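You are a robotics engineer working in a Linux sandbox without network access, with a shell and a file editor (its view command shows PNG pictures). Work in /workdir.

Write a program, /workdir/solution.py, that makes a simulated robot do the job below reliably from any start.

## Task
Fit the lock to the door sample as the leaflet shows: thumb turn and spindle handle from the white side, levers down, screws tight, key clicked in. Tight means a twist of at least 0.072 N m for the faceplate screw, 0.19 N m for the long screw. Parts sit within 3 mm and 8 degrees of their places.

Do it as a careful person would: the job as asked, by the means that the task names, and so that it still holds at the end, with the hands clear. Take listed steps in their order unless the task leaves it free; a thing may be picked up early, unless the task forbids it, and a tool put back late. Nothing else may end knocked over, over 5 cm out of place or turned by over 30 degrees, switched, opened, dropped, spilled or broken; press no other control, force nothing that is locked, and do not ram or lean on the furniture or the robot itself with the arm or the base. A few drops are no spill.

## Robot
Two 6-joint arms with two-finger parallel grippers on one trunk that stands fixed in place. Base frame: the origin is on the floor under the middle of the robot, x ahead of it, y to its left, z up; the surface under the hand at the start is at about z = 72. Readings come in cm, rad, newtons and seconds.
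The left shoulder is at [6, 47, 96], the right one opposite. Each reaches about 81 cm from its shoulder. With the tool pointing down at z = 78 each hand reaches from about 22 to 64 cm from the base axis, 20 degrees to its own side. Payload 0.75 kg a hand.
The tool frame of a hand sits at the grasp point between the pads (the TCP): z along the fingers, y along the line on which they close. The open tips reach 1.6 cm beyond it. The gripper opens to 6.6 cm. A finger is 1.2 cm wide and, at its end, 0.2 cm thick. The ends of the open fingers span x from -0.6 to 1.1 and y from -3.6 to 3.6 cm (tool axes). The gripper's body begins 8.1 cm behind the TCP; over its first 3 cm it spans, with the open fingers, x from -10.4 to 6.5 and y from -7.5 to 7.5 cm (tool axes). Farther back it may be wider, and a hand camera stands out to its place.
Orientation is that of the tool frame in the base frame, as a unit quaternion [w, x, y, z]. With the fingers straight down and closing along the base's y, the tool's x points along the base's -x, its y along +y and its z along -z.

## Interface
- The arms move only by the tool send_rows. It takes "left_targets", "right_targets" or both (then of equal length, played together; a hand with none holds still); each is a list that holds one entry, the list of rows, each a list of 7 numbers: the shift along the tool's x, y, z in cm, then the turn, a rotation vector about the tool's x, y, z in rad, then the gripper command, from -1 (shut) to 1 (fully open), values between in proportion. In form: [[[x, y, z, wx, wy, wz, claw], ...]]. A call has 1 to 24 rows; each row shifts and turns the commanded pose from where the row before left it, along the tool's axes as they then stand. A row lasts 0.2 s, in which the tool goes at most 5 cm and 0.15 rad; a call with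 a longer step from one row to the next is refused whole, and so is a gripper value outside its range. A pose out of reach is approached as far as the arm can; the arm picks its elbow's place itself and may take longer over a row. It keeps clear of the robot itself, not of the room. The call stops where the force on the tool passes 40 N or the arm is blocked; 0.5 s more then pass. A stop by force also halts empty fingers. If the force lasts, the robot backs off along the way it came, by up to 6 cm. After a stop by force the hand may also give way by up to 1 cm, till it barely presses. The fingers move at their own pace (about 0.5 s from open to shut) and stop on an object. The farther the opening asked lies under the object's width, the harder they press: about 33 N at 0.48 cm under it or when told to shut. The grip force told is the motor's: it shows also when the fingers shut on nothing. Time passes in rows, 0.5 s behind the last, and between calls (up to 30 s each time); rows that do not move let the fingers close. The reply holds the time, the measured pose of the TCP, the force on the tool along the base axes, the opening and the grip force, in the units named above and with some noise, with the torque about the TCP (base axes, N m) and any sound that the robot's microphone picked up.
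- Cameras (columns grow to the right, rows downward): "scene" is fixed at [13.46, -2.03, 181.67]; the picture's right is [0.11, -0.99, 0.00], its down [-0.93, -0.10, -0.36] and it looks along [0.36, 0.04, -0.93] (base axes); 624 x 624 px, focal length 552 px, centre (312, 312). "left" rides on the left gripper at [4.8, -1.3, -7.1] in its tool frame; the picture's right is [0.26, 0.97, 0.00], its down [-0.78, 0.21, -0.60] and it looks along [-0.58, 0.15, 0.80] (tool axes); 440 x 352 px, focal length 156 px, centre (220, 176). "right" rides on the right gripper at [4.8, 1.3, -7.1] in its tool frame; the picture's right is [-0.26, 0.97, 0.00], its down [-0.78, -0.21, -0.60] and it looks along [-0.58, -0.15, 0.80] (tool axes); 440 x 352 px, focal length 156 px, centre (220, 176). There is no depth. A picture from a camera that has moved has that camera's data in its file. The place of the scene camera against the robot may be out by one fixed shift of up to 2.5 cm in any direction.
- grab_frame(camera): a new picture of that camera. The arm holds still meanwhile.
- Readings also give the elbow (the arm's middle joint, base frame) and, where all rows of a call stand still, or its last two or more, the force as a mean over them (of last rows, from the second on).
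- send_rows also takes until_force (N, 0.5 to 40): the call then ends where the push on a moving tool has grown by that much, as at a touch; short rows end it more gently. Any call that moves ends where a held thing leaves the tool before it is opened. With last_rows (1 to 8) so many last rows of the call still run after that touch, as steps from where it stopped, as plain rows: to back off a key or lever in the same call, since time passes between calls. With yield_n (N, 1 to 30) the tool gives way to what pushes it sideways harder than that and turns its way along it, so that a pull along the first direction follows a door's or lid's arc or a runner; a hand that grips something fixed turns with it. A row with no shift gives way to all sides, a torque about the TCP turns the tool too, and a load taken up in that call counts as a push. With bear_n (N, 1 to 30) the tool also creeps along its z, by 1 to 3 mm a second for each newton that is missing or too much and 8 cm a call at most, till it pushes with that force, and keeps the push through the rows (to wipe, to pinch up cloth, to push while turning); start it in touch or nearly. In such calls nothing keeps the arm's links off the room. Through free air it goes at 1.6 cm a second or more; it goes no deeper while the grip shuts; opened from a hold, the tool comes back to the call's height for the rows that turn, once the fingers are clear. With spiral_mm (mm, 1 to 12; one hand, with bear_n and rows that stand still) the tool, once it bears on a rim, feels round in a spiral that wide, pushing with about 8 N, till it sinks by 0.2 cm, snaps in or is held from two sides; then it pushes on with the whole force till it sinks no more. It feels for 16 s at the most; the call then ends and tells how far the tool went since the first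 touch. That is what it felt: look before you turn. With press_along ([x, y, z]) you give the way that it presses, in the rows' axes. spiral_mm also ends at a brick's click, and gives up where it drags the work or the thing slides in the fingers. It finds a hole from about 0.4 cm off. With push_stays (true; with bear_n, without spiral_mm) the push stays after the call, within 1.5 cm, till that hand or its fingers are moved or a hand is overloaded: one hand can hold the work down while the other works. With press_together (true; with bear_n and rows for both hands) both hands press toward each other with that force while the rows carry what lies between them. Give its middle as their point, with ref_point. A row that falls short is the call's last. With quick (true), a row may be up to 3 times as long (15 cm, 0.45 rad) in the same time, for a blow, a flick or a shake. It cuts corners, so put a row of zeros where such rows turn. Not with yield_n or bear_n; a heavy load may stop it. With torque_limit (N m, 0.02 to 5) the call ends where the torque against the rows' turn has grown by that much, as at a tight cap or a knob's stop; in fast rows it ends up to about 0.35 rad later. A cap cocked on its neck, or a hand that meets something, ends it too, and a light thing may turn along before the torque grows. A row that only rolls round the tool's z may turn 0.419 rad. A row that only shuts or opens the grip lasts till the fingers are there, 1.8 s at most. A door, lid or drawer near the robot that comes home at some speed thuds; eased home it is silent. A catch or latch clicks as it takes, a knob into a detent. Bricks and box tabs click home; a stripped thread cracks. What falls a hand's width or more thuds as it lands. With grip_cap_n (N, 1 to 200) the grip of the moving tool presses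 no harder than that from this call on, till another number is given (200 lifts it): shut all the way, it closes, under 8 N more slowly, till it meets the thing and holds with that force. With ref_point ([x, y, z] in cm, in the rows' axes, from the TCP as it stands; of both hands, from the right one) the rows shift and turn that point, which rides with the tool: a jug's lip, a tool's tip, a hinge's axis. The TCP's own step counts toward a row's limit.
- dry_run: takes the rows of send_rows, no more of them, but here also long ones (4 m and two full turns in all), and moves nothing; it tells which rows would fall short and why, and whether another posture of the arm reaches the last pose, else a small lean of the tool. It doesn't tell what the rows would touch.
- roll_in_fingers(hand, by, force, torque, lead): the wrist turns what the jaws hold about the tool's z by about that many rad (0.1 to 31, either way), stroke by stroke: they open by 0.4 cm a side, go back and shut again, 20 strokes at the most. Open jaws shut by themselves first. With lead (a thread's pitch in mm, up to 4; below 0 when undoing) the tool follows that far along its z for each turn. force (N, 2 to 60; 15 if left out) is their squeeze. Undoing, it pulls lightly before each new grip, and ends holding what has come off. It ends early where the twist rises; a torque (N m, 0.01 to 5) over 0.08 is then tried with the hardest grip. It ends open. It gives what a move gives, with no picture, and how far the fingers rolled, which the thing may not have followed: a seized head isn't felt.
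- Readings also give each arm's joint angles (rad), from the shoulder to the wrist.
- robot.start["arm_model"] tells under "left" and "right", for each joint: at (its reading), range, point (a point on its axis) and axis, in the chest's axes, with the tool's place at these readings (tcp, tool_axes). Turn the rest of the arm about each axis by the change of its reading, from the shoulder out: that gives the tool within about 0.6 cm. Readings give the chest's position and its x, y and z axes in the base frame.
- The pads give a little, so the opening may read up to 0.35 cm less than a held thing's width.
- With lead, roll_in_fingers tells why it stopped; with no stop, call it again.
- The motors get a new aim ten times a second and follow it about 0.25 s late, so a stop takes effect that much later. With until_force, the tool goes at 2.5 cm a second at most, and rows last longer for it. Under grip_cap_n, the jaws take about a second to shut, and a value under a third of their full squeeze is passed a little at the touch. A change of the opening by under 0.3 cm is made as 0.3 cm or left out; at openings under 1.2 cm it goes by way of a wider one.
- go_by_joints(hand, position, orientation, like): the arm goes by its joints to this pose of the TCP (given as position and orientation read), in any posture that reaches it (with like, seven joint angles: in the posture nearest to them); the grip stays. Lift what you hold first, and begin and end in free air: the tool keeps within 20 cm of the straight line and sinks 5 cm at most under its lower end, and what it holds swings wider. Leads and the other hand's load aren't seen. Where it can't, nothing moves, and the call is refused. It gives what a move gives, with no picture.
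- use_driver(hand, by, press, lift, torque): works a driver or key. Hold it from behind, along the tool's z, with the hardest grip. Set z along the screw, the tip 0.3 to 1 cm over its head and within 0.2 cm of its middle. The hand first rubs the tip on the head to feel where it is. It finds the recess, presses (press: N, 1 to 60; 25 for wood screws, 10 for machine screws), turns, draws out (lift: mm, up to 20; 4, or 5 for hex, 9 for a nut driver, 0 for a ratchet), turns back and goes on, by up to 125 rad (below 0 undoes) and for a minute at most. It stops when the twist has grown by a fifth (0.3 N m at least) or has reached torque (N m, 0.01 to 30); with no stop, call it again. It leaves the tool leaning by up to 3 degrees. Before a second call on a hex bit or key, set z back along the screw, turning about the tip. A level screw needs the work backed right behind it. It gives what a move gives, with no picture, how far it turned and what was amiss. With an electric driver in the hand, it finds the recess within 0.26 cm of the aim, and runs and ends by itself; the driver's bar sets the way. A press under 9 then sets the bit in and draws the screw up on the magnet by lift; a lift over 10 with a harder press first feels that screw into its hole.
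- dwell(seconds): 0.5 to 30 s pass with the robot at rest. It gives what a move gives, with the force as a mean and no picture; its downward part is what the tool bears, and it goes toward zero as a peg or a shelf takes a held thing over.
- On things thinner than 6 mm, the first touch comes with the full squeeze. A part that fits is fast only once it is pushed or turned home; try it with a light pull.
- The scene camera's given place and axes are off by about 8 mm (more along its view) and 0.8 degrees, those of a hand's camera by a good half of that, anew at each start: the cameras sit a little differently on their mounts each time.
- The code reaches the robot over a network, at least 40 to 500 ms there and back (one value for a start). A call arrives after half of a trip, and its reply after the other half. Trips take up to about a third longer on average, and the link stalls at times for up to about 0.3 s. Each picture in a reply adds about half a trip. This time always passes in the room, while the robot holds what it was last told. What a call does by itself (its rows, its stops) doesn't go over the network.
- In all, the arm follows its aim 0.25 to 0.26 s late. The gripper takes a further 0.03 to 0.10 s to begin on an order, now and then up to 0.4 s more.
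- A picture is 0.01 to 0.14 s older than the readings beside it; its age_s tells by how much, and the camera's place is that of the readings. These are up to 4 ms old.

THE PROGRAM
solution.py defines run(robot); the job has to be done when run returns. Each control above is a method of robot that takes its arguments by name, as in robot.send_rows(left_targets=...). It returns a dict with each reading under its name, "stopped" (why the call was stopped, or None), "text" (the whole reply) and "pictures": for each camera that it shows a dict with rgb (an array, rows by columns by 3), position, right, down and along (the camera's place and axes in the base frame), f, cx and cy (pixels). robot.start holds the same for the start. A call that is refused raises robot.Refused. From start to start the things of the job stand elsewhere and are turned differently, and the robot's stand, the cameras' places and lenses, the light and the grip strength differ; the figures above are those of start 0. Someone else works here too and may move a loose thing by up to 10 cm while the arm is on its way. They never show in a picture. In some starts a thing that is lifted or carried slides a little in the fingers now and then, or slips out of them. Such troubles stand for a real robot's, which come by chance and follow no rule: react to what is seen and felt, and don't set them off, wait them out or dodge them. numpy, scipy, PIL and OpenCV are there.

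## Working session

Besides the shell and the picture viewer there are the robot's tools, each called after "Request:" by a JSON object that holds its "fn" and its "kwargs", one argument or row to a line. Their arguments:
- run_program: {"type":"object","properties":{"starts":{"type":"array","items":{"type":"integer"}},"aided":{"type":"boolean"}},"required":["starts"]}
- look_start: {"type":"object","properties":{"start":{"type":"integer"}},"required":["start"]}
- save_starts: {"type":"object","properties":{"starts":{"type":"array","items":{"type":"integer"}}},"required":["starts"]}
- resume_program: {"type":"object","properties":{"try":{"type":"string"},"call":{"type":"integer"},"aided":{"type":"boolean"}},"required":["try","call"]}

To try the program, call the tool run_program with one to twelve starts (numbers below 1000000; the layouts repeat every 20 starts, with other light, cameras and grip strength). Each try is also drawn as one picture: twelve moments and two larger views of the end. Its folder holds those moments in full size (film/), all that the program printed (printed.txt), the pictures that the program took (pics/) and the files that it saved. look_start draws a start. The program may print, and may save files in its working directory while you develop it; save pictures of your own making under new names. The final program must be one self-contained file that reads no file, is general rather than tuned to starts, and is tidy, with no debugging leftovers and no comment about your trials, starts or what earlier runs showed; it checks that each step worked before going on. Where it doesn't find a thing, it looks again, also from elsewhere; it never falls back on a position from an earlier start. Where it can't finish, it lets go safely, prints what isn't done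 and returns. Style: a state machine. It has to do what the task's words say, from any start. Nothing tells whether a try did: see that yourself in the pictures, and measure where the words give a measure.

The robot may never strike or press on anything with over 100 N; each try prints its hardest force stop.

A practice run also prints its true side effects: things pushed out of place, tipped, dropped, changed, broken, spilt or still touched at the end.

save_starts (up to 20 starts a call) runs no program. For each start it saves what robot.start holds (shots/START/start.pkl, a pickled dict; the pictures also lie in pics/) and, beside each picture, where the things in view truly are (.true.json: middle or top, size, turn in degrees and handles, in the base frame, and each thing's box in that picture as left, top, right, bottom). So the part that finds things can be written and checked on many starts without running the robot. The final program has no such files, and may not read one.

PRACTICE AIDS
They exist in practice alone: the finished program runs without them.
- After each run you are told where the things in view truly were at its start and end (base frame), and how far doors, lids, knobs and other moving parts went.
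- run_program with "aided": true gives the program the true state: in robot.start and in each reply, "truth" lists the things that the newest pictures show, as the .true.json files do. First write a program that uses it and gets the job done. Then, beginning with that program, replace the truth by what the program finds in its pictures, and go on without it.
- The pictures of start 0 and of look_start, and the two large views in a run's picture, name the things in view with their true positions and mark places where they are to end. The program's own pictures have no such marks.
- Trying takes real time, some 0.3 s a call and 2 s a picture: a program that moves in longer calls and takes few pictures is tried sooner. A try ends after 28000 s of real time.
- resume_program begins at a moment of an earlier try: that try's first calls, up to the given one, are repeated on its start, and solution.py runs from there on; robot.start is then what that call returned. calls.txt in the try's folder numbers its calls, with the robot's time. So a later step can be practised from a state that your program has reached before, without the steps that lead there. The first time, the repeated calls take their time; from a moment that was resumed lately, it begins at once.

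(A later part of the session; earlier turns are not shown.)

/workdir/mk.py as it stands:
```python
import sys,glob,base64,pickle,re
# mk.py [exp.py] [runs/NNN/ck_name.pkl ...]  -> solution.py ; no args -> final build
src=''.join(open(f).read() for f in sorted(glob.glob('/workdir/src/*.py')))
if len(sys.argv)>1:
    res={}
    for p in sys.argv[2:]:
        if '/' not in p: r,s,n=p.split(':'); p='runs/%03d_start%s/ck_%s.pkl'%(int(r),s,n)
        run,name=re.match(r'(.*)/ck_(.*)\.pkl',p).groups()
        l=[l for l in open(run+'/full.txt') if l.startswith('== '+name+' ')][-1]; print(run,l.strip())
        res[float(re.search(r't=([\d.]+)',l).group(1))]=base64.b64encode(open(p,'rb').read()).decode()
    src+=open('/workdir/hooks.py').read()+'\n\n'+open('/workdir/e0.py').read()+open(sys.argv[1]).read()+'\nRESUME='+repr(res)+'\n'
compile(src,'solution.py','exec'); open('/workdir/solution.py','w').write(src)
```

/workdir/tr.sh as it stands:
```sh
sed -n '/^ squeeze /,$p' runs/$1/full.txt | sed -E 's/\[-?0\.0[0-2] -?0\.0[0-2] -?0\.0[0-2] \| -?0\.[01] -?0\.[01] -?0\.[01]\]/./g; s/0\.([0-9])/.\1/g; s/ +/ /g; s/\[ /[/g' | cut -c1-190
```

```bash
cd /workdir; sh tr.sh 143_start304 | tail -n +12| cut -c1-150; echo; sh tr.sh 144_start313 | tail -n +8 | cut -c1-150; python3 t_u.py
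```

```text
 ~c718 l n1 miss [.14 .01 -.1 ] | l [.06 -.04 -.01 | -.3 -.2 .1] F[2 19 2] lag7.3 w1.6 | r . F[-4 -18 2] lag5.9 w1.7
 ~c719 r n1 miss [.15 .01 -.04] | l . F[2 18 1] lag7.3 w1.6 | r [.01 .06 -.02 | .2 .0 -.0] F[-3 -19 1] lag6.9 w1.7
 ~c720 l n5 12 miss [.16 -.01 -.03] | l . F[0 19 1] lag7.3 w1.6 | r . F[-2 -20 1] lag6.9 w1.7
 ~c721 l n5 14 miss [.16 .02 .02] | l . F[-5 22 3] lag7.3 w1.6 | r [-.00 .05 -.03 | -.0 -.0 -.0] F[-3 -21 2] lag6.9 w1.7
 ~c722 l n5 16 miss [.18 .08 .17] | l [.01 -.25 -.08 | .3 .4 -.2] F[-8 24 3] lag7.2 w1.5 | r [.00 .15 -.07 | .1 .1 -.3] F[-3 -21 2] lag6.8 w1.6
 ~c723 l n5 18 miss [.09 .26 .39] | l [.11 -.16 -.05 | .3 -.3 -.7] F[-12 28 3] lag7.2 w1.5 | r [-.11 .21 -.18 | -.1 .2 -.1] F[-4 -22 2] lag6.6 w1.6
 [724] heard: snap
 ~c724 l n5 20 miss [.11 .36 .41] | l [-.01 -.10 .00 | .1 .2 -.3] F[-15 32 4] lag7.1 w1.5 | r [.02 .02 -.09 | -.1 -.1 -.1] F[-5 -23 3] lag6.7 w1.5
 ~c725 l n5 miss [-.32 .34 .82] | l [.19 -.14 .31 | -.5 .5 .8] F[-4 3 0] lag1.4 w3.5 | r [-.39 .41 -.00 | -.0 -.2 .6] F[-2 -1 -1] lag2.2 w3.5
 ~c726 l rest n0 miss [-.32 .35 .77] | l [.05 .05 .00 | .0 -.2 -.0] F[1 0 0] lag1.5 w3.5 | r [.01 -.05 .00 | -.0 .0 .0] F[-3 0 -1] lag2.2 w3.5
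 ~c727 r rest n0 miss [-.36 .35 .77] | l . F[2 -1 -1] lag1.5 w3.5 | r [-.04 .00 -.01 | .0 .1 .0] F[-2 0 -2] lag1.7 w3.5
 squeezed [-.36 .35 .77]
 seat [-.36 .35 .77] []
 ~c728 r relax n1 miss [-.35 .24 .86] | l . F[2 -1 -1] lag1.5 w3.5 | r . F[-2 0 -2] lag1.6 w3.5
 ~c729 r grip n2 miss [-.35 .24 .86] | l . F[2 -1 -1] lag1.5 w3.5 | r . F[-1 0 -1] lag1.6 w3.5
 ~c730 r back_off n6 miss [-.35 .24 .86] | l . F[2 -1 0] lag1.5 w3.5 | r [-.14 -2.65 2.23 | .0 .2 .2] F[7 4 -5] lag1.9 w3.5
 ~c731 l withdraw.rest n0 miss [-.35 .24 .86] | l . F[1 -1 0] lag1.5 w3.5 | r . F[8 4 -4] lag1.9 w3.5
 ~c732 l withdraw.back_off n6 miss [-.35 .24 .86] | l [-.13 3.00 1.58 | .2 .3 -.2] F[8 -5 -5] lag2.3 w3.5 | r . F[8 4 -5] lag1.9 w3.5
 final [-.01 .01 -.1 ]
== KEY call 734 t=1406.4 cpu 12
 took r key w5.37 4/50d q[.6 1.1 1. -.7 .5 .9]
 fit44 c754 lr key .71/72 [-.06 -.14 .03 | -.0 1.8 -1.9] chi .8 SHIFT(.46)
 took l key w.18 -109/-12u q[.6 .7 1.5 1.8 1.5 .1]
 took r key w2.41 117/19u q[.6 .7 .9 1.2 1.4 .9]
 enter [-.06 .02 -.22] [-.04 -.03 .73] 93/39u
 slide 1.64@1(1,0) 1.32@0(1,1) .98@0(1,1) .78@1(1,1) .74@1(1,1) .71@3(0,0) .63@4(0,1) .43@4(-0,1)
 [803] heard: snap
 press .33@2(-0,0) .19@3(-0,0) .01@5(-0,0)
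 fit70 c806 rl cylinder .27/44 [.01 .05 .01 | .1 .2 .1] chi 1.7 UNSEEN
 seat [.01 .03 0. ] []
 final [.01 -.01 -.03]
== DOOR_BACK call 811 t=1534.4 cpu 22
 took r door sample w3.89 0/40u q[1.2 .6 1.5 -1.1 .9 -1.4]
 hauling [9.4,-.9,.0]~4/F27 [9.0,-1.0,.0]~5/F26 [8.4,-.9,-.0]~6/F17 [7.8,-.8,.0]~6/F21 [6.8,-.6,-.0]~6/F18 [5.9,-.5,-.0]~6/F22 [5.2,-.4,.0]~6/F20 [4.4
 haul left -.03
 noted door sample [55.2 -4.7 72. ] 0
 shifted [9.53 -.83] -> [55.02 -4.58]
== CLEAR call 849 t=1611.5 cpu 24
The lock is fitted.
== END call 851 t=1613.7 cpu 24
cpu 24 rss 257

 ~c643 l n3 miss [.05 .08 -.16] | l [.01 -.04 -.02 | -.1 -.1 .0] F[-7 20 5] lag4.5 w1.6 | r . F[-8 -14 3] lag3.6 w1.7
 [644] heard: snap
 ~c644 r n3 miss [-0. .11 -.05] | l [-.01 -.06 .05 | -.1 .1 .1] F[-7 20 6] lag4.5 w1.6 | r [-.04 .11 -.04 | .1 -.1 .0] F[-5 -17 2] lag4.5 w1.7
 ~c645 l n3 miss [-0. .1 -.04] | l [-.00 -.05 -.02 | .2 -.2 .0] F[-4 22 4] lag5.7 w1.6 | r . F[-5 -17 2] lag4.5 w1.7
 ~c646 r n3 miss [-.01 .12 -.02] | l . F[-5 22 3] lag5.7 w1.6 | r . F[-5 -20 3] lag5.6 w1.7
 ~c647 l n5 miss [-.01 .02 .06] | l [.03 .05 .09 | -.3 .2 .0] F[-1 2 0] lag.4 w3.6 | r [-.01 .08 .08 | .2 -.0 -.0] F[2 1 -2] lag1.5 w3.7
 ~c648 l rest n0 miss [-.01 .03 .05] | l [-.04 .12 -.18 | .6 -.1 -.3] F[3 -2 2] lag.6 w3.6 | r . F[2 1 -2] lag1.5 w3.7
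 ~c649 r rest n0 miss [-.03 .07 .03] | l . F[1 0 1] lag.6 w3.6 | r [-.02 -.02 -.03 | -.1 .1 .0] F[0 0 -1] lag1.6 w3.7
 squeezed [-.03 .07 .03]
 seat [-.03 .07 .03] []
 ~c650 r relax n1 miss [-.02 -.12 .07] | l . F[2 -1 2] lag.6 w3.6 | r [.02 .02 .02 | .1 -.2 .1] F[2 1 -2] lag1.6 w3.7
 ~c651 r grip n2 miss [-.02 -.12 .07] | l . F[1 -1 2] lag.6 w3.6 | r . F[2 1 -2] lag1.6 w3.7
 ~c652 r back_off n5 miss [-.02 -.12 .07] | l . F[2 -1 2] lag.6 w3.6 | r [-.06 -2.82 2.04 | -.3 -.3 .1] F[6 4 -5] lag1.8 w3.7
 ~c653 l withdraw.rest n0 miss [-.02 -.12 .07] | l [-.18 .16 -.24 | .8 .2 -.4] F[-3 2 2] lag.7 w3.6 | r . F[8 3 -4] lag1.8 w3.7
 ~c654 l withdraw.back_off n6 miss [-.02 -.12 .07] | l [-.25 3.30 .79 | 1.3 .9 .1] F[7 -6 -6] lag2.1 w3.6 | r . F[6 3 -5] lag1.8 w3.7
 final [-.02 .01 -.14]
== KEY call 656 t=116.7 cpu 12
 took r key w5.39 4/45d q[.5 1.2 .9 -.7 .5 .9]
 fit40 c677 lr key .77/79 [-.05 -.06 -.04 | .4 .8 -2.2] chi .7 SHIFT(.50)
 took l key w.21 -100/-9u q[.5 .8 1.7 1.9 1.5 -.3]
 took r key w2.38 104/17u q[.5 .5 1.5 1.4 1.2 .1]
 enter [-.09 -.07 -.27] [-.12 -.01 .67] 92/29u
 slide 1.65@0(0,-0) 1.27@0(1,-0) .96@0(1,0) .78@0(1,0) .66@1(1,0) .51@2(1,0) .36@2(1,0)
 [726] heard: snap
 press .35@2(1,0) .25@3(1,0) .05@5(0,0)
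 seat [.03 .05 -.08] []
 final [-.01 .02 -.09]
== DOOR_BACK call 734 t=1279.1 cpu 19
 took r door sample w3.88 -0/40u q[1.2 .6 1.6 -1.1 .9 -1.3]
 hauling [12.1,.0,.0]~4/F24 [12.1,.0,.0]~5/F26 [11.4,.0,-.0]~5/F21 [1.6,.1,.0]~6/F20 [9.7,.1,-.0]~6/F19 [8.8,.2,.0]~6/F24 [7.9,.2,.0]~5/F24 [7.1,.1,.0
 haul left -.04
 noted door sample [55.7 -5.1 72. ] 0
 shifted [12.24 .17] -> [55.47 -5.04]
== CLEAR call 776 t=136.2 cpu 20
The lock is fitted.
== END call 778 t=1362.6 cpu 20
cpu 20 rss 263
method Counted __getattr__
method Pk persistent_id
method Pk reducer_override
def snap
def true_pose
def zoom
local reshape keep
local reshape start
def quiet
arg develop job
arg own_effect self
arg stir self
arg bear self
def __getattr__
def persistent_id
arg persistent_id s
def reducer_override
arg reducer_override s
arg once robot
local once Job
store .persistent_load
```

```bash
cd /workdir && python3 mk.py && python3 t_u.py; awk 'length>120' solution.py | head; cp solution.py old/final_145.py; rm -rf old/src_145; cp -r src old/src_145; python3 mk.py e9.py; df -h /workdir | tail -1
```

```text
def run
arg own_effect self
arg stir self
arg bear self
/dev/vda        252G   15G   68G  18% /
```

Request:
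{"fn": "run_program", "kwargs": {
  "starts": [402,403,416,418,408,410,411]
}}

```text
start 402: the program ran to its end; ended at 1627 s after 912 calls; force stops 0; side effects: none; picture: runs/145_start402/film.png
truly, at the start (base frame, cm): mortise lock middle [48.0, 20.5, 77.5], turned -108.0 degrees; lock cylinder middle [66.7, 45.1, 74.5], turned -172.0 degrees; spindle handle middle [46.3, 42.5, 72.9], turned 5.0 degrees; socket handle middle [40.4, -14.0, 72.9], turned -10.0 degrees; door key middle [64.3, -18.7, 74.4], turned -83.0 degrees; lock holder middle [48.0, 20.5, 74.0], turned -108.0 degrees; door sample middle [57.0, 5.0, 81.2], turned -90.0 degrees; screw stand middle [42.4, -33.1, 74.2], turned -82.0 degrees; electric cross screwdriver middle [57.9, -33.7, 87.9], turned -68.0 degrees
truly, at the end (base frame, cm): mortise lock middle [55.2, 5.1, 87.7], turned -90.0 degrees; lock cylinder middle [51.2, 6.8, 85.4], turned -92.0 degrees; spindle handle middle [58.7, 7.0, 80.5], turned 22.0 degrees; socket handle middle [58.5, -0.7, 80.5], turned 1.0 degrees; door key middle [51.7, 1.9, 85.5], turned -170.0 degrees; faceplate screw middle [45.0, 5.2, 89.7], turned -145.0 degrees; faceplate screw middle [65.2, 5.0, 89.7], turned 91.0 degrees; long screw middle [50.0, 5.1, 88.0], turned -156.0 degrees; electric cross screwdriver middle [57.9, -33.6, 87.9], turned -50.0 degrees; way bar (green end pushed in: it drives in; red: o middle [57.6, -33.9, 82.8], slid to 0.5 (shut -0.5, open 0.5); screw stand middle [42.4, -33.1, 74.2], turned -82.0 degrees; tool block middle [58.1, -33.5, 75.5], turned -68.0 degrees; lock holder middle [48.0, 20.5, 74.0], turned -108.0 degrees
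truly, parts that move: way bar (green end pushed in: it drives in; red: o slides from -5 (shut) to 5 (open) mm: 5 at the start, 5 to 5 on the way, 5 at the end; electric cross screwdriver shaft turns from 0 (shut) to 360 (open) degrees: -0 at the start, -11024.9 to -0 on the way, -11024.9 at the end
c912 The lock is fitted.

start 403: the program ran to its end; ended at 1520 s after 822 calls; force stops 0; side effects: none; picture: runs/145_start403/film.png
truly, at the start (base frame, cm): mortise lock middle [48.0, 19.2, 77.5], turned -95.0 degrees; lock cylinder middle [62.9, 37.3, 74.5], turned -163.0 degrees; spindle handle middle [48.1, 39.8, 72.9], turned 34.0 degrees; socket handle middle [43.3, -14.2, 72.9], turned -6.0 degrees; door key middle [59.9, -18.6, 74.4], turned -107.0 degrees; faceplate screw middle [44.6, -30.6, 76.8], turned -93.0 degrees; faceplate screw middle [44.4, -34.6, 76.8], turned -93.0 degrees; long screw middle [44.3, -38.6, 75.4], turned -93.0 degrees; lock holder middle [48.0, 19.2, 74.0], turned -95.0 degrees; screw stand middle [44.4, -34.6, 74.2], turned -93.0 degrees; door sample middle [57.0, 0.0, 81.2], turned -90.0 degrees; electric cross screwdriver middle [58.6, -39.6, 87.9], turned -96.0 degrees; key rest middle [59.9, -18.7, 73.0], turned -107.0 degrees; way bar (green end pushed in: it drives in; red: o middle [58.2, -39.5, 82.8], slid to 0.5 (shut -0.5, open 0.5); tool block middle [58.7, -39.6, 75.5], turned -96.0 degrees
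truly, at the end (base frame, cm): mortise lock middle [54.7, 0.1, 87.7], turned -89.0 degrees; lock cylinder middle [50.7, 1.7, 85.4], turned -91.0 degrees; spindle handle middle [58.1, 2.2, 80.5], turned -89.0 degrees; socket handle middle [58.3, -5.5, 80.5], turned 2.0 degrees; door key middle [51.2, -3.1, 85.5], turned -166.0 degrees; faceplate screw middle [44.5, 0.0, 89.7], turned 158.0 degrees; faceplate screw middle [64.7, 0.3, 89.7], turned 132.0 degrees; long screw middle [49.5, 0.0, 88.0], turned 169.0 degrees; electric cross screwdriver middle [58.5, -39.7, 87.9], turned -114.0 degrees; way bar (green end pushed in: it drives in; red: o middle [58.2, -39.4, 82.8], slid to 0.5 (shut -0.5, open 0.5); screw stand middle [44.5, -34.6, 74.2], turned -92.0 degrees; tool block middle [58.8, -39.5, 75.5], turned -96.0 degrees; lock holder middle [48.0, 19.2, 74.0], turned -95.0 degrees
truly, parts that move: way bar (green end pushed in: it drives in; red: o slides from -5 (shut) to 5 (open) mm: 5 at the start, 5 to 5 on the way, 5 at the end; electric cross screwdriver shaft turns from 0 (shut) to 360 (open) degrees: -0 at the start, -6879 to -0 on the way, -6878.9 at the end
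c822 The lock is fitted.

start 416: the program ran to its end; ended at 1783 s after 1036 calls; force stops 1, the hardest at 40 N; side effects: none; picture: runs/145_start416/film.png
truly, at the start (base frame, cm): mortise lock middle [53.9, 23.6, 77.5], turned -98.0 degrees; lock cylinder middle [70.4, 36.3, 74.5], turned -141.0 degrees; spindle handle middle [52.6, 41.7, 72.9], turned 29.0 degrees; socket handle middle [50.1, -8.9, 72.9], turned 9.0 degrees; door key middle [60.5, -19.6, 74.4], turned -74.0 degrees; faceplate screw middle [44.1, -23.1, 76.8], turned -54.0 degrees; faceplate screw middle [46.5, -26.3, 76.8], turned -54.0 degrees; long screw middle [48.8, -29.5, 75.4], turned -54.0 degrees; screw stand middle [46.5, -26.3, 74.2], turned -54.0 degrees; lock holder middle [53.9, 23.6, 74.0], turned -98.0 degrees; electric cross screwdriver middle [61.8, -34.7, 87.9], turned -59.0 degrees; door sample middle [62.0, 5.0, 81.2], turned -90.0 degrees; key rest middle [60.6, -19.7, 73.0], turned -74.0 degrees; way bar (green end pushed in: it drives in; red: o middle [61.4, -34.9, 82.8], slid to 0.5 (shut -0.5, open 0.5); tool block middle [61.9, -34.6, 75.5], turned -59.0 degrees
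truly, at the end (base frame, cm): mortise lock middle [60.0, 5.6, 87.7], turned -90.0 degrees; lock cylinder middle [56.0, 7.2, 85.4], turned -92.0 degrees; spindle handle middle [63.4, 7.4, 80.5], turned 92.0 degrees; socket handle middle [63.4, -0.2, 80.5], turned 27.0 degrees; door key middle [56.3, 2.4, 85.5], turned -159.0 degrees; faceplate screw middle [49.9, 5.5, 89.7], turned -115.0 degrees; faceplate screw middle [70.1, 5.4, 89.7], turned 144.0 degrees; long screw middle [54.8, 5.6, 88.0], turned -72.0 degrees; electric cross screwdriver middle [62.0, -34.8, 87.9], turned -30.0 degrees; screw stand middle [46.5, -26.2, 74.2], turned -54.0 degrees; lock holder middle [53.9, 23.6, 74.0], turned -98.0 degrees; tool block middle [62.1, -34.4, 75.5], turned -59.0 degrees
truly, parts that move: way bar (green end pushed in: it drives in; red: o slides from -5 (shut) to 5 (open) mm: 5 at the start, 5 to 5 on the way, 5 at the end; electric cross screwdriver shaft turns from 0 (shut) to 360 (open) degrees: -0 at the start, -6968 to -0 on the way, -6968 at the end
c177 Could not set the near faceplate screw: stopped in row 1 (right hand): the force on the tool passed its limit at 40 N (the reading
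c202 Could not set the near faceplate screw: the near screw is not where it was
c577 Could not make room for the spindle handle: stopped in row 1 (left hand): the arm was blocked; the commanded pose is now the measu
c608 Could not make room for the spindle handle: stopped in row 1 (left hand): the arm was blocked; the commanded pose is now the measu
c840 Could not snap the socket handle on: the socket handle has not stayed home
c1036 The lock is fitted.

start 418: the program ran to its end; ended at 1560 s after 802 calls; force stops 0; side effects: none; picture: runs/145_start418/film.png
truly, at the start (base frame, cm): mortise lock middle [53.5, 9.0, 77.5], turned -85.0 degrees; lock cylinder middle [55.5, 34.9, 74.5], turned -165.0 degrees; spindle handle middle [41.2, 26.5, 72.9], turned 11.0 degrees; socket handle middle [44.7, -22.6, 72.9], turned 20.0 degrees; door key middle [58.0, -18.4, 74.4], turned -99.0 degrees; faceplate screw middle [46.1, -31.9, 76.8], turned -103.0 degrees; faceplate screw middle [45.2, -35.8, 76.8], turned -103.0 degrees; long screw middle [44.3, -39.7, 75.4], turned -103.0 degrees; lock holder middle [53.5, 9.0, 74.0], turned -85.0 degrees; door sample middle [57.0, -5.0, 81.2], turned -90.0 degrees; screw stand middle [45.2, -35.8, 74.2], turned -103.0 degrees; electric cross screwdriver middle [60.6, -37.3, 87.9], turned -97.0 degrees; key rest middle [58.0, -18.5, 73.0], turned -99.0 degrees; way bar (green end pushed in: it drives in; red: o middle [60.2, -37.3, 82.8], slid to 0.5 (shut -0.5, open 0.5); cylinder rest middle [55.8, 33.9, 73.0], turned -98.0 degrees; electric cross screwdriver shaft middle [60.7, -37.3, 77.5], turned to -0.0 degrees (shut 0.0, open 360.0)
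truly, at the end (base frame, cm): mortise lock middle [55.0, -4.9, 87.7], turned -90.0 degrees; lock cylinder middle [51.0, -3.3, 85.4], turned -91.0 degrees; spindle handle middle [58.4, -2.9, 80.5], turned -63.0 degrees; socket handle middle [58.6, -10.6, 80.5], turned 179.0 degrees; door key middle [51.5, -8.1, 85.5], turned -162.0 degrees; faceplate screw middle [44.9, -5.0, 89.7], turned -91.0 degrees; faceplate screw middle [65.1, -4.8, 89.7], turned 120.0 degrees; long screw middle [49.8, -4.9, 88.0], turned -123.0 degrees; electric cross screwdriver middle [60.6, -37.5, 87.9], turned -115.0 degrees; screw stand middle [44.9, -35.7, 74.2], turned -104.0 degrees; way bar (green end pushed in: it drives in; red: o middle [60.3, -37.2, 82.8], slid to 0.5 (shut -0.5, open 0.5); cylinder rest middle [55.8, 33.9, 73.0], turned -98.0 degrees; electric cross screwdriver shaft middle [60.9, -37.3, 77.5], turned to -6901.1 degrees (shut 0.0, open 360.0); tool block middle [60.9, -37.3, 75.5], turned -97.0 degrees
truly, parts that move: way bar (green end pushed in: it drives in; red: o slides from -5 (shut) to 5 (open) mm: 5 at the start, 5 to 5 on the way, 5 at the end; electric cross screwdriver shaft turns from 0 (shut) to 360 (open) degrees: -0 at the start, -6901.1 to -0 on the way, -6901.1 at the end
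c802 The lock is fitted.

start 408: the program ran to its end; ended at 1599 s after 784 calls; force stops 0; side effects: none; picture: runs/145_start408/film.png
truly, at the start (base frame, cm): mortise lock middle [60.7, 16.6, 77.5], turned -74.0 degrees; lock cylinder middle [67.3, 31.0, 74.5], turned -149.0 degrees; spindle handle middle [46.4, 33.2, 72.9], turned -20.0 degrees; socket handle middle [49.7, -28.2, 72.9], turned 20.0 degrees; door key middle [55.2, -18.8, 74.4], turned -80.0 degrees; faceplate screw middle [54.6, -37.5, 76.8], turned -103.0 degrees; faceplate screw middle [53.7, -41.4, 76.8], turned -103.0 degrees; long screw middle [52.8, -45.3, 75.4], turned -103.0 degrees; door sample middle [57.0, -5.0, 81.2], turned -90.0 degrees; lock holder middle [60.7, 16.6, 74.0], turned -74.0 degrees; key rest middle [55.3, -18.9, 73.0], turned -80.0 degrees
truly, at the end (base frame, cm): mortise lock middle [55.3, -4.5, 87.7], turned -87.0 degrees; lock cylinder middle [51.2, -3.0, 85.4], turned -89.0 degrees; spindle handle middle [58.7, -2.3, 80.5], turned -93.0 degrees; socket handle middle [59.0, -10.0, 80.5], turned -2.0 degrees; door key middle [51.9, -7.8, 85.5], turned -165.0 degrees; faceplate screw middle [45.1, -5.0, 89.7], turned 135.0 degrees; faceplate screw middle [65.3, -3.9, 89.7], turned -138.0 degrees; long screw middle [50.1, -4.7, 88.0], turned -107.0 degrees; screw stand middle [53.7, -41.4, 74.2], turned -103.0 degrees; electric cross screwdriver middle [70.4, -37.1, 87.9], turned -108.0 degrees; way bar (green end pushed in: it drives in; red: o middle [69.9, -37.0, 82.9], slid to 0.5 (shut -0.5, open 0.5)
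truly, parts that move: way bar (green end pushed in: it drives in; red: o slides from -5 (shut) to 5 (open) mm: 5 at the start, 5 to 5 on the way, 5 at the end; electric cross screwdriver shaft turns from 0 (shut) to 360 (open) degrees: -0 at the start, -6897.4 to -0 on the way, -6897.4 at the end
c566 Could not snap the socket handle on: the socket handle is not where it was
c784 The lock is fitted.

start 410: the program ran to its end; ended at 1821 s after 868 calls; force stops 0; side effects: none; picture: runs/145_start410/film.png
truly, at the start (base frame, cm): mortise lock middle [62.8, 24.8, 77.5], turned -68.0 degrees; lock cylinder middle [61.4, 44.5, 74.5], turned -145.0 degrees; spindle handle middle [48.2, 42.7, 72.9], turned 23.0 degrees; socket handle middle [39.9, -11.5, 72.9], turned 16.0 degrees; door key middle [53.3, -18.4, 74.4], turned -99.0 degrees; faceplate screw middle [41.5, -28.9, 76.8], turned -51.0 degrees; faceplate screw middle [44.0, -32.1, 76.8], turned -51.0 degrees; long screw middle [46.5, -35.2, 75.4], turned -51.0 degrees; electric cross screwdriver middle [56.2, -29.6, 87.9], turned -74.0 degrees; door sample middle [57.0, 5.0, 81.2], turned -90.0 degrees; way bar (green end pushed in: it drives in; red: o middle [55.8, -29.8, 82.8], slid to 0.5 (shut -0.5, open 0.5); screw stand middle [44.0, -32.1, 74.2], turned -51.0 degrees; key rest middle [53.2, -18.6, 73.0], turned -99.0 degrees; lock holder middle [62.8, 24.8, 74.0], turned -68.0 degrees; tool block middle [56.3, -29.6, 75.5], turned -74.0 degrees; cylinder rest middle [62.0, 43.6, 73.0], turned -78.0 degrees
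truly, at the end (base frame, cm): mortise lock middle [55.1, 5.1, 87.7], turned -90.0 degrees; lock cylinder middle [51.1, 6.8, 85.4], turned -92.0 degrees; spindle handle middle [58.6, 7.0, 80.5], turned -112.0 degrees; socket handle middle [58.7, -0.7, 80.5], turned -1.0 degrees; door key middle [51.6, 1.9, 85.5], turned -168.0 degrees; faceplate screw middle [45.0, 5.1, 89.7], turned -110.0 degrees; faceplate screw middle [65.2, 5.0, 89.7], turned 96.0 degrees; long screw middle [49.9, 5.1, 88.0], turned -112.0 degrees; electric cross screwdriver middle [56.1, -29.7, 87.9], turned -92.0 degrees; screw stand middle [43.9, -32.1, 74.2], turned -51.0 degrees; tool block middle [56.3, -29.6, 75.5], turned -74.0 degrees
truly, parts that move: way bar (green end pushed in: it drives in; red: o slides from -5 (shut) to 5 (open) mm: 5 at the start, 5 to 5 on the way, 5 at the end; electric cross screwdriver shaft turns from 0 (shut) to 360 (open) degrees: -0 at the start, -6968.1 to -0 on the way, -6968.1 at the end
c539 Could not put the spindle handle in from the white side: stopped in row 6 (right hand): the held thing left the tool; the commande
c868 The lock is fitted.

start 411: the program ran to its end; ended at 1442 s after 805 calls; force stops 0; side effects: none; picture: runs/145_start411/film.png
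truly, at the start (base frame, cm): mortise lock middle [42.3, 16.6, 77.5], turned -102.0 degrees; lock cylinder middle [54.2, 43.0, 74.5], turned -178.0 degrees; spindle handle middle [41.7, 34.7, 72.9], turned 2.0 degrees; socket handle middle [47.4, -21.6, 72.9], turned 7.0 degrees; door key middle [67.6, -18.3, 74.4], turned -93.0 degrees; faceplate screw middle [46.7, -34.6, 76.8], turned -95.0 degrees; faceplate screw middle [46.3, -38.6, 76.8], turned -95.0 degrees; long screw middle [46.0, -42.6, 75.4], turned -95.0 degrees; door sample middle [52.0, 0.0, 81.2], turned -90.0 degrees; lock holder middle [42.3, 16.6, 74.0], turned -102.0 degrees; screw stand middle [46.3, -38.6, 74.2], turned -95.0 degrees; electric cross screwdriver middle [67.1, -33.2, 87.9], turned -109.0 degrees; way bar (green end pushed in: it drives in; red: o middle [66.7, -33.1, 82.8], slid to 0.5 (shut -0.5, open 0.5); electric cross screwdriver shaft middle [67.2, -33.2, 77.5], turned to -0.0 degrees (shut 0.0, open 360.0); key rest middle [67.5, -18.4, 73.0], turned -93.0 degrees; tool block middle [67.2, -33.2, 75.5], turned -109.0 degrees
truly, at the end (base frame, cm): mortise lock middle [50.5, -1.5, 87.7], turned -91.0 degrees; lock cylinder middle [46.5, 0.2, 85.4], turned -93.0 degrees; spindle handle middle [54.0, 0.4, 80.5], turned -99.0 degrees; socket handle middle [54.1, -7.3, 80.5], turned -2.0 degrees; door key middle [47.0, -4.7, 85.5], turned -167.0 degrees; faceplate screw middle [40.4, -1.4, 89.7], turned -80.0 degrees; long screw middle [45.3, -1.4, 88.0], turned 177.0 degrees; screw stand middle [46.4, -38.6, 74.2], turned -95.0 degrees; electric cross screwdriver middle [67.0, -33.2, 87.9], turned -109.0 degrees; cylinder rest middle [54.2, 42.0, 73.0], turned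 -111.0 degrees; way bar (green end pushed in: it drives in; red: o middle [66.6, -33.1, 82.8], slid to 0.5 (shut -0.5, open 0.5); lock holder middle [42.3, 16.6, 74.0], turned -102.0 degrees
truly, parts that move: way bar (green end pushed in: it drives in; red: o slides from -5 (shut) to 5 (open) mm: 5 at the start, 5 to 5 on the way, 5 at the end; electric cross screwdriver shaft turns from 0 (shut) to 360 (open) degrees: -0 at the start, -9149.6 to -0 on the way, -9149.6 at the end
c477 Could not put the spindle handle in from the white side: stopped in row 7 (left hand): the held thing left the tool; the commanded
c805 The lock is fitted.
```

```bash
cd /workdir; ls runs | tail -8; grep -v "^ ~c" runs/145_start416/full.txt | cut -c1-330 | sed -n '1,150p'
```

```text
144_start313
145_start402
145_start403
145_start408
145_start410
145_start411
145_start416
145_start418
== FIND_DOOR  call 0  t=0  cpu 1
 noted door sample [62.7  6.4 72. ] 2
== FIND_THINGS  call 30  t=55.7  cpu 4
 noted leaflet [87.7 40.3 72. ] -2
 noted driver [ 62.1 -34.8  72.6] 30
 noted lock [54.2 23.7 80.3] -8
 noted cylinder [71.6 35.1 74.5] 13
 noted key [ 60.9 -19.5  74.4] 16
 noted spindle handle [48.  40.3 73. ] 28
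 noted socket handle [45.1 -7.  73. ] -170
 noted screw stand [ 46.7 -26.5  76.5] 36
== DOOR_IN_REACH  call 64  t=135.4  cpu 22
 took l door sample w3.89 -1/50d q[ 0.9  0.9  0.9 -0.6  1.   1.1]
 hauling [-13.8,-0.1,-0.0]~4/F24 [-13.5,-0.1,-0.0]~5/F28 [-13.2,-0.1,-0.1]~6/F28 [-12.6,-0.1,-0.1]~7/F26 [-11.9,0.1,-0.1]~7/F23 [-11.1,0.1,-0.0]~7/F22 [-10.2,0.2,-0.0]~6/F22 [-9.1,0.3,0.0]~6/F23 [-8.2,0.3,-0.0]~5/F24 [-7.3,0.2,0.0]~5/F23 [-6.5,0.1,0.0]~4/F23 [-5.8,-0.0,0.0]~4/F23 [-5.2,-0.0,0.0]~5/F22 [-4.4,-0.0,-0.0]~5/F22 [-3.
 haul left -0.05
 noted door sample [48.6  5.  72. ] 0
 shifted [-14.   0.] -> [48.96  5.01]
== LOCK  call 105  t=193.9  cpu 23
 took l lock w3.55 -98/34u q[0.1 0.9 1.3 1.  1.3 1.1]
 enter [ 0.    0.04 -0.17] [ 0.01 -0.05  0.56] -90/34u
 slide 6.09@0(0,-1) 5.40@0(1,-1) 4.54@0(0,-0) 3.38@0(-0,-1) 2.16@0(1,-0) 0.98@0(1,-0) 0.07@0(0,0)
 stirred 0.15 -> [ 0.02  0.04 -0.05]
 lock at [-0.02 0.02 0.04 | 0.3 -0.0 -0.1]
== SET_NEAR  call 147  t=258.0  cpu 27
 took r near screw w0.78 -54/30d q[ 1.   0.9  1.5 -1.   1.4  2.3]
 enter [ 0.02  0.07 -0.17] [-0.01  0.    0.4 ] 9/29d
  [176] stopped in row 1 (right hand): the force on the tool passed its limit at 40 N (the readings are from after the stop); the commanded pose is now the measured one
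 TROUBLE c177 stopped in row 1 (right hand): the force on the tool passed its limit at 40 N (the readings are from after the stop); the commanded pose is now the measured one < send follow lean haul set_screw
Could not set the near faceplate screw: stopped in row 1 (right hand): the force on the tool passed its limit at 40 N (the readings are from after the stop); the commanded pose is now the measured one
 haul left 0.10
 regain True
  fit56 c202 lr near screw 0.35/98 [0.01 -0.02 0.04 | -0.5 -0.3 0.2] chi 1.4 UNSEEN
 TROUBLE c202 the near screw is not where it was < clasp take hand_over fetch set_screw
Could not set the near faceplate screw: the near screw is not where it was
 regain True
  fit65 c218 rl near screw 0.81/83 [0.36 0.00 -0.06 | -0.2 11.7 -1.7] chi 2.0 SHIFT(0.64)
  fit71 c221 rl near screw 0.67/80 [0.07 0.00 0.04 | 0.9 2.5 -0.4] chi 0.6 SHIFT(0.59)
 enter [ 0.01  0.12 -0.19] [-0.11  0.02  0.26] 8/27d
 haul left 0.10
== SET_FAR  call 232  t=433.9  cpu 56
 took r far screw w0.78 51/30d q[ 0.2  0.6  2.3 -0.8 -0.8  0.2]
 enter [-0.06  0.02 -0.18] [-0.11 -0.02  0.82] 34/30d
 haul left -0.01
== DRIVE_FAR  call 261  t=481.3  cpu 60
 took r driver w4.14 31/10u q[0.1 0.6 2.  2.5 0.9 0.3]
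 took l driver w4.14 -81/14u q[0.8 0.3 1.9 2.  0.7 1. ]
 enter [-0.04  0.19 -0.06] [0.   0.08 0.17] -0/10u
 enter [0.   0.08 0.17] [0.01 0.08 0.17] -0/9u
  [314] heard: click
 press -0.20@2(0,1) -0.19@4(0,0) -0.29@7(0,0) -0.46@10(0,0) -0.75@13(-0,0) -0.74@16(0,0)
 press -0.75@16(0,0) -0.73@16(-0,1)
 draw_bit -0.72@0(-2,-0) 0.84@0(-0,2)
== DRIVE_NEAR  call 320  t=599.8  cpu 73
  fit130 c325 lr driver 0.79/183 [0.19 -0.05 0.04 | -0.2 -0.8 0.1] chi 0.4 SHIFT(0.68)
 enter [-0.04  0.13 -0.24] [-0.03  0.03  0.1 ] -0/11u
  [337] heard: click
 press -0.15@2(0,0) -0.15@4(-0,0) -0.21@7(0,0) -0.34@10(0,0) -0.53@13(-1,0) -0.75@16(-2,0)
 press -0.74@16(-2,0) -0.76@16(-1,0)
 draw_bit -0.76@0(-2,-0) 0.41@0(-1,-1)
== STOW  call 342  t=634.5  cpu 77
  fit140 c351 rl driver 0.79/161 [-0.02 -0.32 -0.07 | -0.9 0.1 -0.2] chi 0.9 SHIFT(0.71)
 took r driver w4.14 80/-2u q[0.6 0.4 1.7 2.  1.  0.5]
 enter [ 0.11 -0.14 -0.49] [ 0.08 -0.1   0.52] 47/9u
 slide 5.55@0(-1,0) 5.20@0(0,0) 4.74@0(-0,-0) 4.01@0(-1,-1) 3.00@0(-1,-0) 1.81@0(-0,-1) 0.73@0(0,0) 0.05@0(1,-0)
== CYLINDER  call 385  t=702.5  cpu 81
 took l cylinder w3.15 -55/48u q[-0.1  1.1  0.9  0.8  0.9  1.4]
  fit158 c405 lr cylinder 0.77/293 [0.05 0.07 0.13 | 0.6 -1.6 0.1] chi 5.2
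 enter [-0.2  -0.09 -0.3 ] [-0.08 -0.12  0.52] -85/50u
 slide 5.14@0(-1,-1) 4.59@0(1,-0) 3.84@0(1,-0) 3.76@0(1,-2) 3.42@1(-1,0) 2.83@0(-1,1) 2.07@0(-0,-0) 1.29@0(-1,-1) 0.58@0(-0,-1) 0.00@0(-0,-0)
 press -0.01@2(-0,-0) -0.02@3(-0,-0) -0.02@5(0,-0) -0.03@6(0,-0)
 seat [0.03 0.04 0.01] []
 final [-0.01  0.07  0.01]
== SET_LONG  call 433  t=777.5  cpu 88
 took r long screw w0.78 36/30d q[ 0.2  0.6  2.3 -0.5 -0.8  0.1]
 enter [-0.02  0.1  -0.11] [-0.11 -0.16  0.46] 18/29d
 haul left 0.07
== DRIVE_LONG  call 470  t=836.5  cpu 93
 took r driver w4.14 48/9u q[-0.1  0.7  1.8  2.   1.1  0.5]
 enter [-0.12 -0.   -0.22] [ 0.01 -0.04  0.09] 100/11u
  [502] heard: click
 press -0.10@2(0,-1) -0.14@4(-0,-0) -0.25@7(0,-0) -0.38@10(0,-0) -0.63@13(0,-0) -0.64@16(0,-0)
 press -0.64@16(0,-0) -0.64@16(0,-0)
 draw_bit -0.06@0(1,0)
== STOW_AGAIN  call 506  t=905.9  cpu 97
  fit217 c511 r driver 0.79/69 [0.11 0.05 -0.55 | 0.4 -0.6 0.7] chi 1.8 SHIFT(0.45)
 enter [-0.2  -0.07 -0.2 ] [-0.23  0.12  0.81] 48/12u
 slide 4.99@1(-0,-0) 3.96@0(-0,-0) 2.51@0(-0,-0) 1.11@0(-0,-0) 0.16@0(1,-1)
== ROOM_FOR_SPINDLE  call 525  t=938.2  cpu 98
 took l door sample w3.89 0/40u q[ 1.1  0.6  1.5 -1.1  0.9 -1.4]
 hauling [8.8,1.2,0.0]~4/F25 [8.6,1.2,0.0]~5/F23 [7.9,1.1,0.0]~6/F21 [6.8,0.6,0.0]~6/F16 [5.9,0.6,0.1]~5/F25 [5.2,0.6,0.1]~6/F23 [4.3,0.5,0.0]~6/F22 [3.5,0.4,0.0]~6/F26 [2.8,0.4,0.0]~6/F21 [1.9,0.2,0.0]~6/F21 [1.2,0.2,0.0]~6/F23 [0.4,-0.0,0.0]~6/F23 [-0.3,-0.0,0.0]~6/F26
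 haul left -0.28
 noted door sample [58.4  6.1 72. ] -0
 shifted [9. 1.] -> [58.3   6.14]
 took l door sample w3.85 -0/50d q[ 0.8  0.9  0.8 -0.6  1.   1.1]
  [576] stopped in row 1 (left hand): the arm was blocked; the commanded pose is now the measured one
 TROUBLE c577 stopped in row 1 (left hand): the arm was blocked; the commanded pose is now the measured one < send follow lean haul shift_door site_door
 hauling [0.1,0.9,-0.0]~5/F26 [0.1,0.8,-0.1]~7/F31 [0.0,0.6,-0.1]~8/F27 [0.0,0.5,-0.2]~10/F22
Could not make room for the spindle handle: stopped in row 1 (left hand): the arm was blocked; the commanded pose is now the measured one
 noted door sample [59.4  8.5 72. ] 1
 took l door sample w3.89 0/61d q[ 0.8  0.8  0.9 -0.4  1.1  1. ]
  [607] stopped in row 1 (left hand): the arm was blocked; the commanded pose is now the measured one
 TROUBLE c608 stopped in row 1 (left hand): the arm was blocked; the commanded pose is now the measured one < send follow lean haul shift_door site_door
 hauling [-0.8,-0.1,-0.0]~4/F32 [-0.5,-0.1,-0.0]~5/F33 [-0.4,-0.2,-0.0]~6/F18 [-0.3,-0.2,-0.1]~7/F16 [-0.3,-0.2,-0.1]~8/F24 [-0.2,-0.1,-0.1]~9/F27
Could not make room for the spindle handle: stopped in row 1 (left hand): the arm was blocked; the commanded pose is now the measured one
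 noted door sample [57.9  8.2 72. ] 1
== SPINDLE  call 624  t=1118.8  cpu 102
 took l spindle handle w1.81 -174/90u q[ 0.   0.6  1.8 -0.   0.7  0.6]
  fit237 c644 rl spindle handle 0.81/350 [-0.04 -0.28 -0.07 | 2.1 0.5 -3.9] chi 1.0 SHIFT(0.73)
 took r spindle handle w1.59 118/23u q[0.5 0.6 1.4 1.2 1.4 0.6]
  fit243 c659 lr spindle handle 0.82/248 [-0.39 -0.29 -0.11 | 0.6 -1.0 -1.9] chi 1.4 SHIFT(0.70)
 took l spindle handle w1.70 -108/24u q[0.8 0.9 0.8 1.1 1.1 1.8]
 enter [-0.17 -0.01 -0.18] [-0.05 -0.    0.64] -88/35u
 slide 6.26@0(0,2) 5.42@0(1,-0) 4.70@0(1,0) 3.92@0(1,-1) 3.14@0(0,0) 2.31@0(-0,0) 1.43@0(0,0) 0.81@0(-0,-1) 0.11@0(-0,-0)
 press 0.01@2(1,-1) -0.01@3(2,-1) -0.01@5(1,-1) -0.02@6(1,-1)
 seat [0.08 0.01 0.04] []
 final [ 0.05  0.31 -0.11]
== ROOM_FOR_SOCKET  call 704  t=1242.8  cpu 114
 took l door sample w3.89 -0/70d q[ 0.8  0.8  0.9 -0.3  1.2  0.9]
 hauling [-10.9,-0.1,-0.0]~4/F34 [-10.7,-0.1,-0.0]~5/F31 [-10.4,-0.1,-0.1]~6/F30 [-10.0,-0.1,-0.1]~7/F28 [-9.2,0.1,-0.1]~7/F29 [-8.3,0.2,-0.1]~7/F25 [-7.3,0.3,-0.1]~6/F26 [-6.3,0.3,-0.1]~6/F30 [-5.7,0.3,-0.2]~5/F29 [-4.8,0.2,-0.2]~5/F25 [-4.3,0.2,-0.2]~5/F28 [-3.6,0.1,-0.2]~5/F26 [-2.8,0.1,-0.2]~5/F26 [-2.1,0.0,-0.2]~5/F28 [-1.5
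 haul left -0.07
 noted door sample [46.8  8.  72. ] 0
 shifted [-11.   0.] -> [47.22  7.96]
== SOCKET  call 745  t=1311.9  cpu 115
 took r socket handle w1.81 11/75d q[ 0.8  0.9  1.3 -0.3  0.7  0.7]
  fit275 c764 lr socket handle 0.86/259 [-0.15 0.25 -0.22 | -4.1 -0.8 3.3] chi 1.4 SHIFT(0.67)
 took l socket handle w1.63 -81/23u q[0.6 0.5 1.5 1.4 0.8 0.5]
 took r socket handle w1.66 90/24u q[0.7 0.5 1.3 1.2 0.8 2. ]
 enter [-0.12 -0.03 -0.23] [-0.12 -0.02  0.52] 89/42u
  fit300 c808 l spindle handle 0.78/95 [0.07 0.13 -0.02 | -0.2 -0.2 -1.5] chi 1.6 SHIFT(0.69)
 slide 0.91@1(-1,0) 0.43@0(-1,0)
 squeeze socket handle -92/32u 89/42u [50.99 15.45 84.37] [50.46 -0.09 85.2 ]
  [830] heard: snap
  [831] heard: pop
 squeezed [ 0.1   0.26 -0.1 ]
 seat [ 0.1   0.26 -0.1 ] []
 TROUBLE c840 the socket handle has not stayed home < fit_level fit_socket
Could not snap the socket handle on: the socket handle has not stayed home
 took r socket handle w1.66 86/34u q[0.6 0.9 1.2 1.2 0.8 1.3]
  fit318 c871 rl spindle handle 0.00/0 [0.00 0.00 0.00 | 0.0 0.0 0.0] chi 0.0 UNSEEN
 stirred 0.14999999999999997 -> [ 0.19  0.14 -0.51]
 stirred 0.19999999999999998 -> [ 0.18  0.2  -0.41]
 slide 0.60@0(1,1) 0.53@2(-0,2) 0.54@2(-0,1) 0.54@4(-0,1) 0.50@4(1,1) 0.50@5(1,1) 0.52@6(0,1)
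 squeeze socket handle -91/32u 88/37u [50.71 15.47 84.41] [50.74  0.31 84.96]
  [908] heard: snap
 squeezed [ 0.16  0.36 -0.29]
 seat [ 0.16  0.36 -0.29] []
 final [-0.06  0.01 -0.13]
== KEY  call 920  t=1598.1  cpu 130
 took r key w2.44 56/75d q[ 0.4  1.   0.9  0.2  1.  -1.6]
 took l key w0.11 -74/29u q[0.9 0.6 1.2 0.9 0.5 0.9]
```

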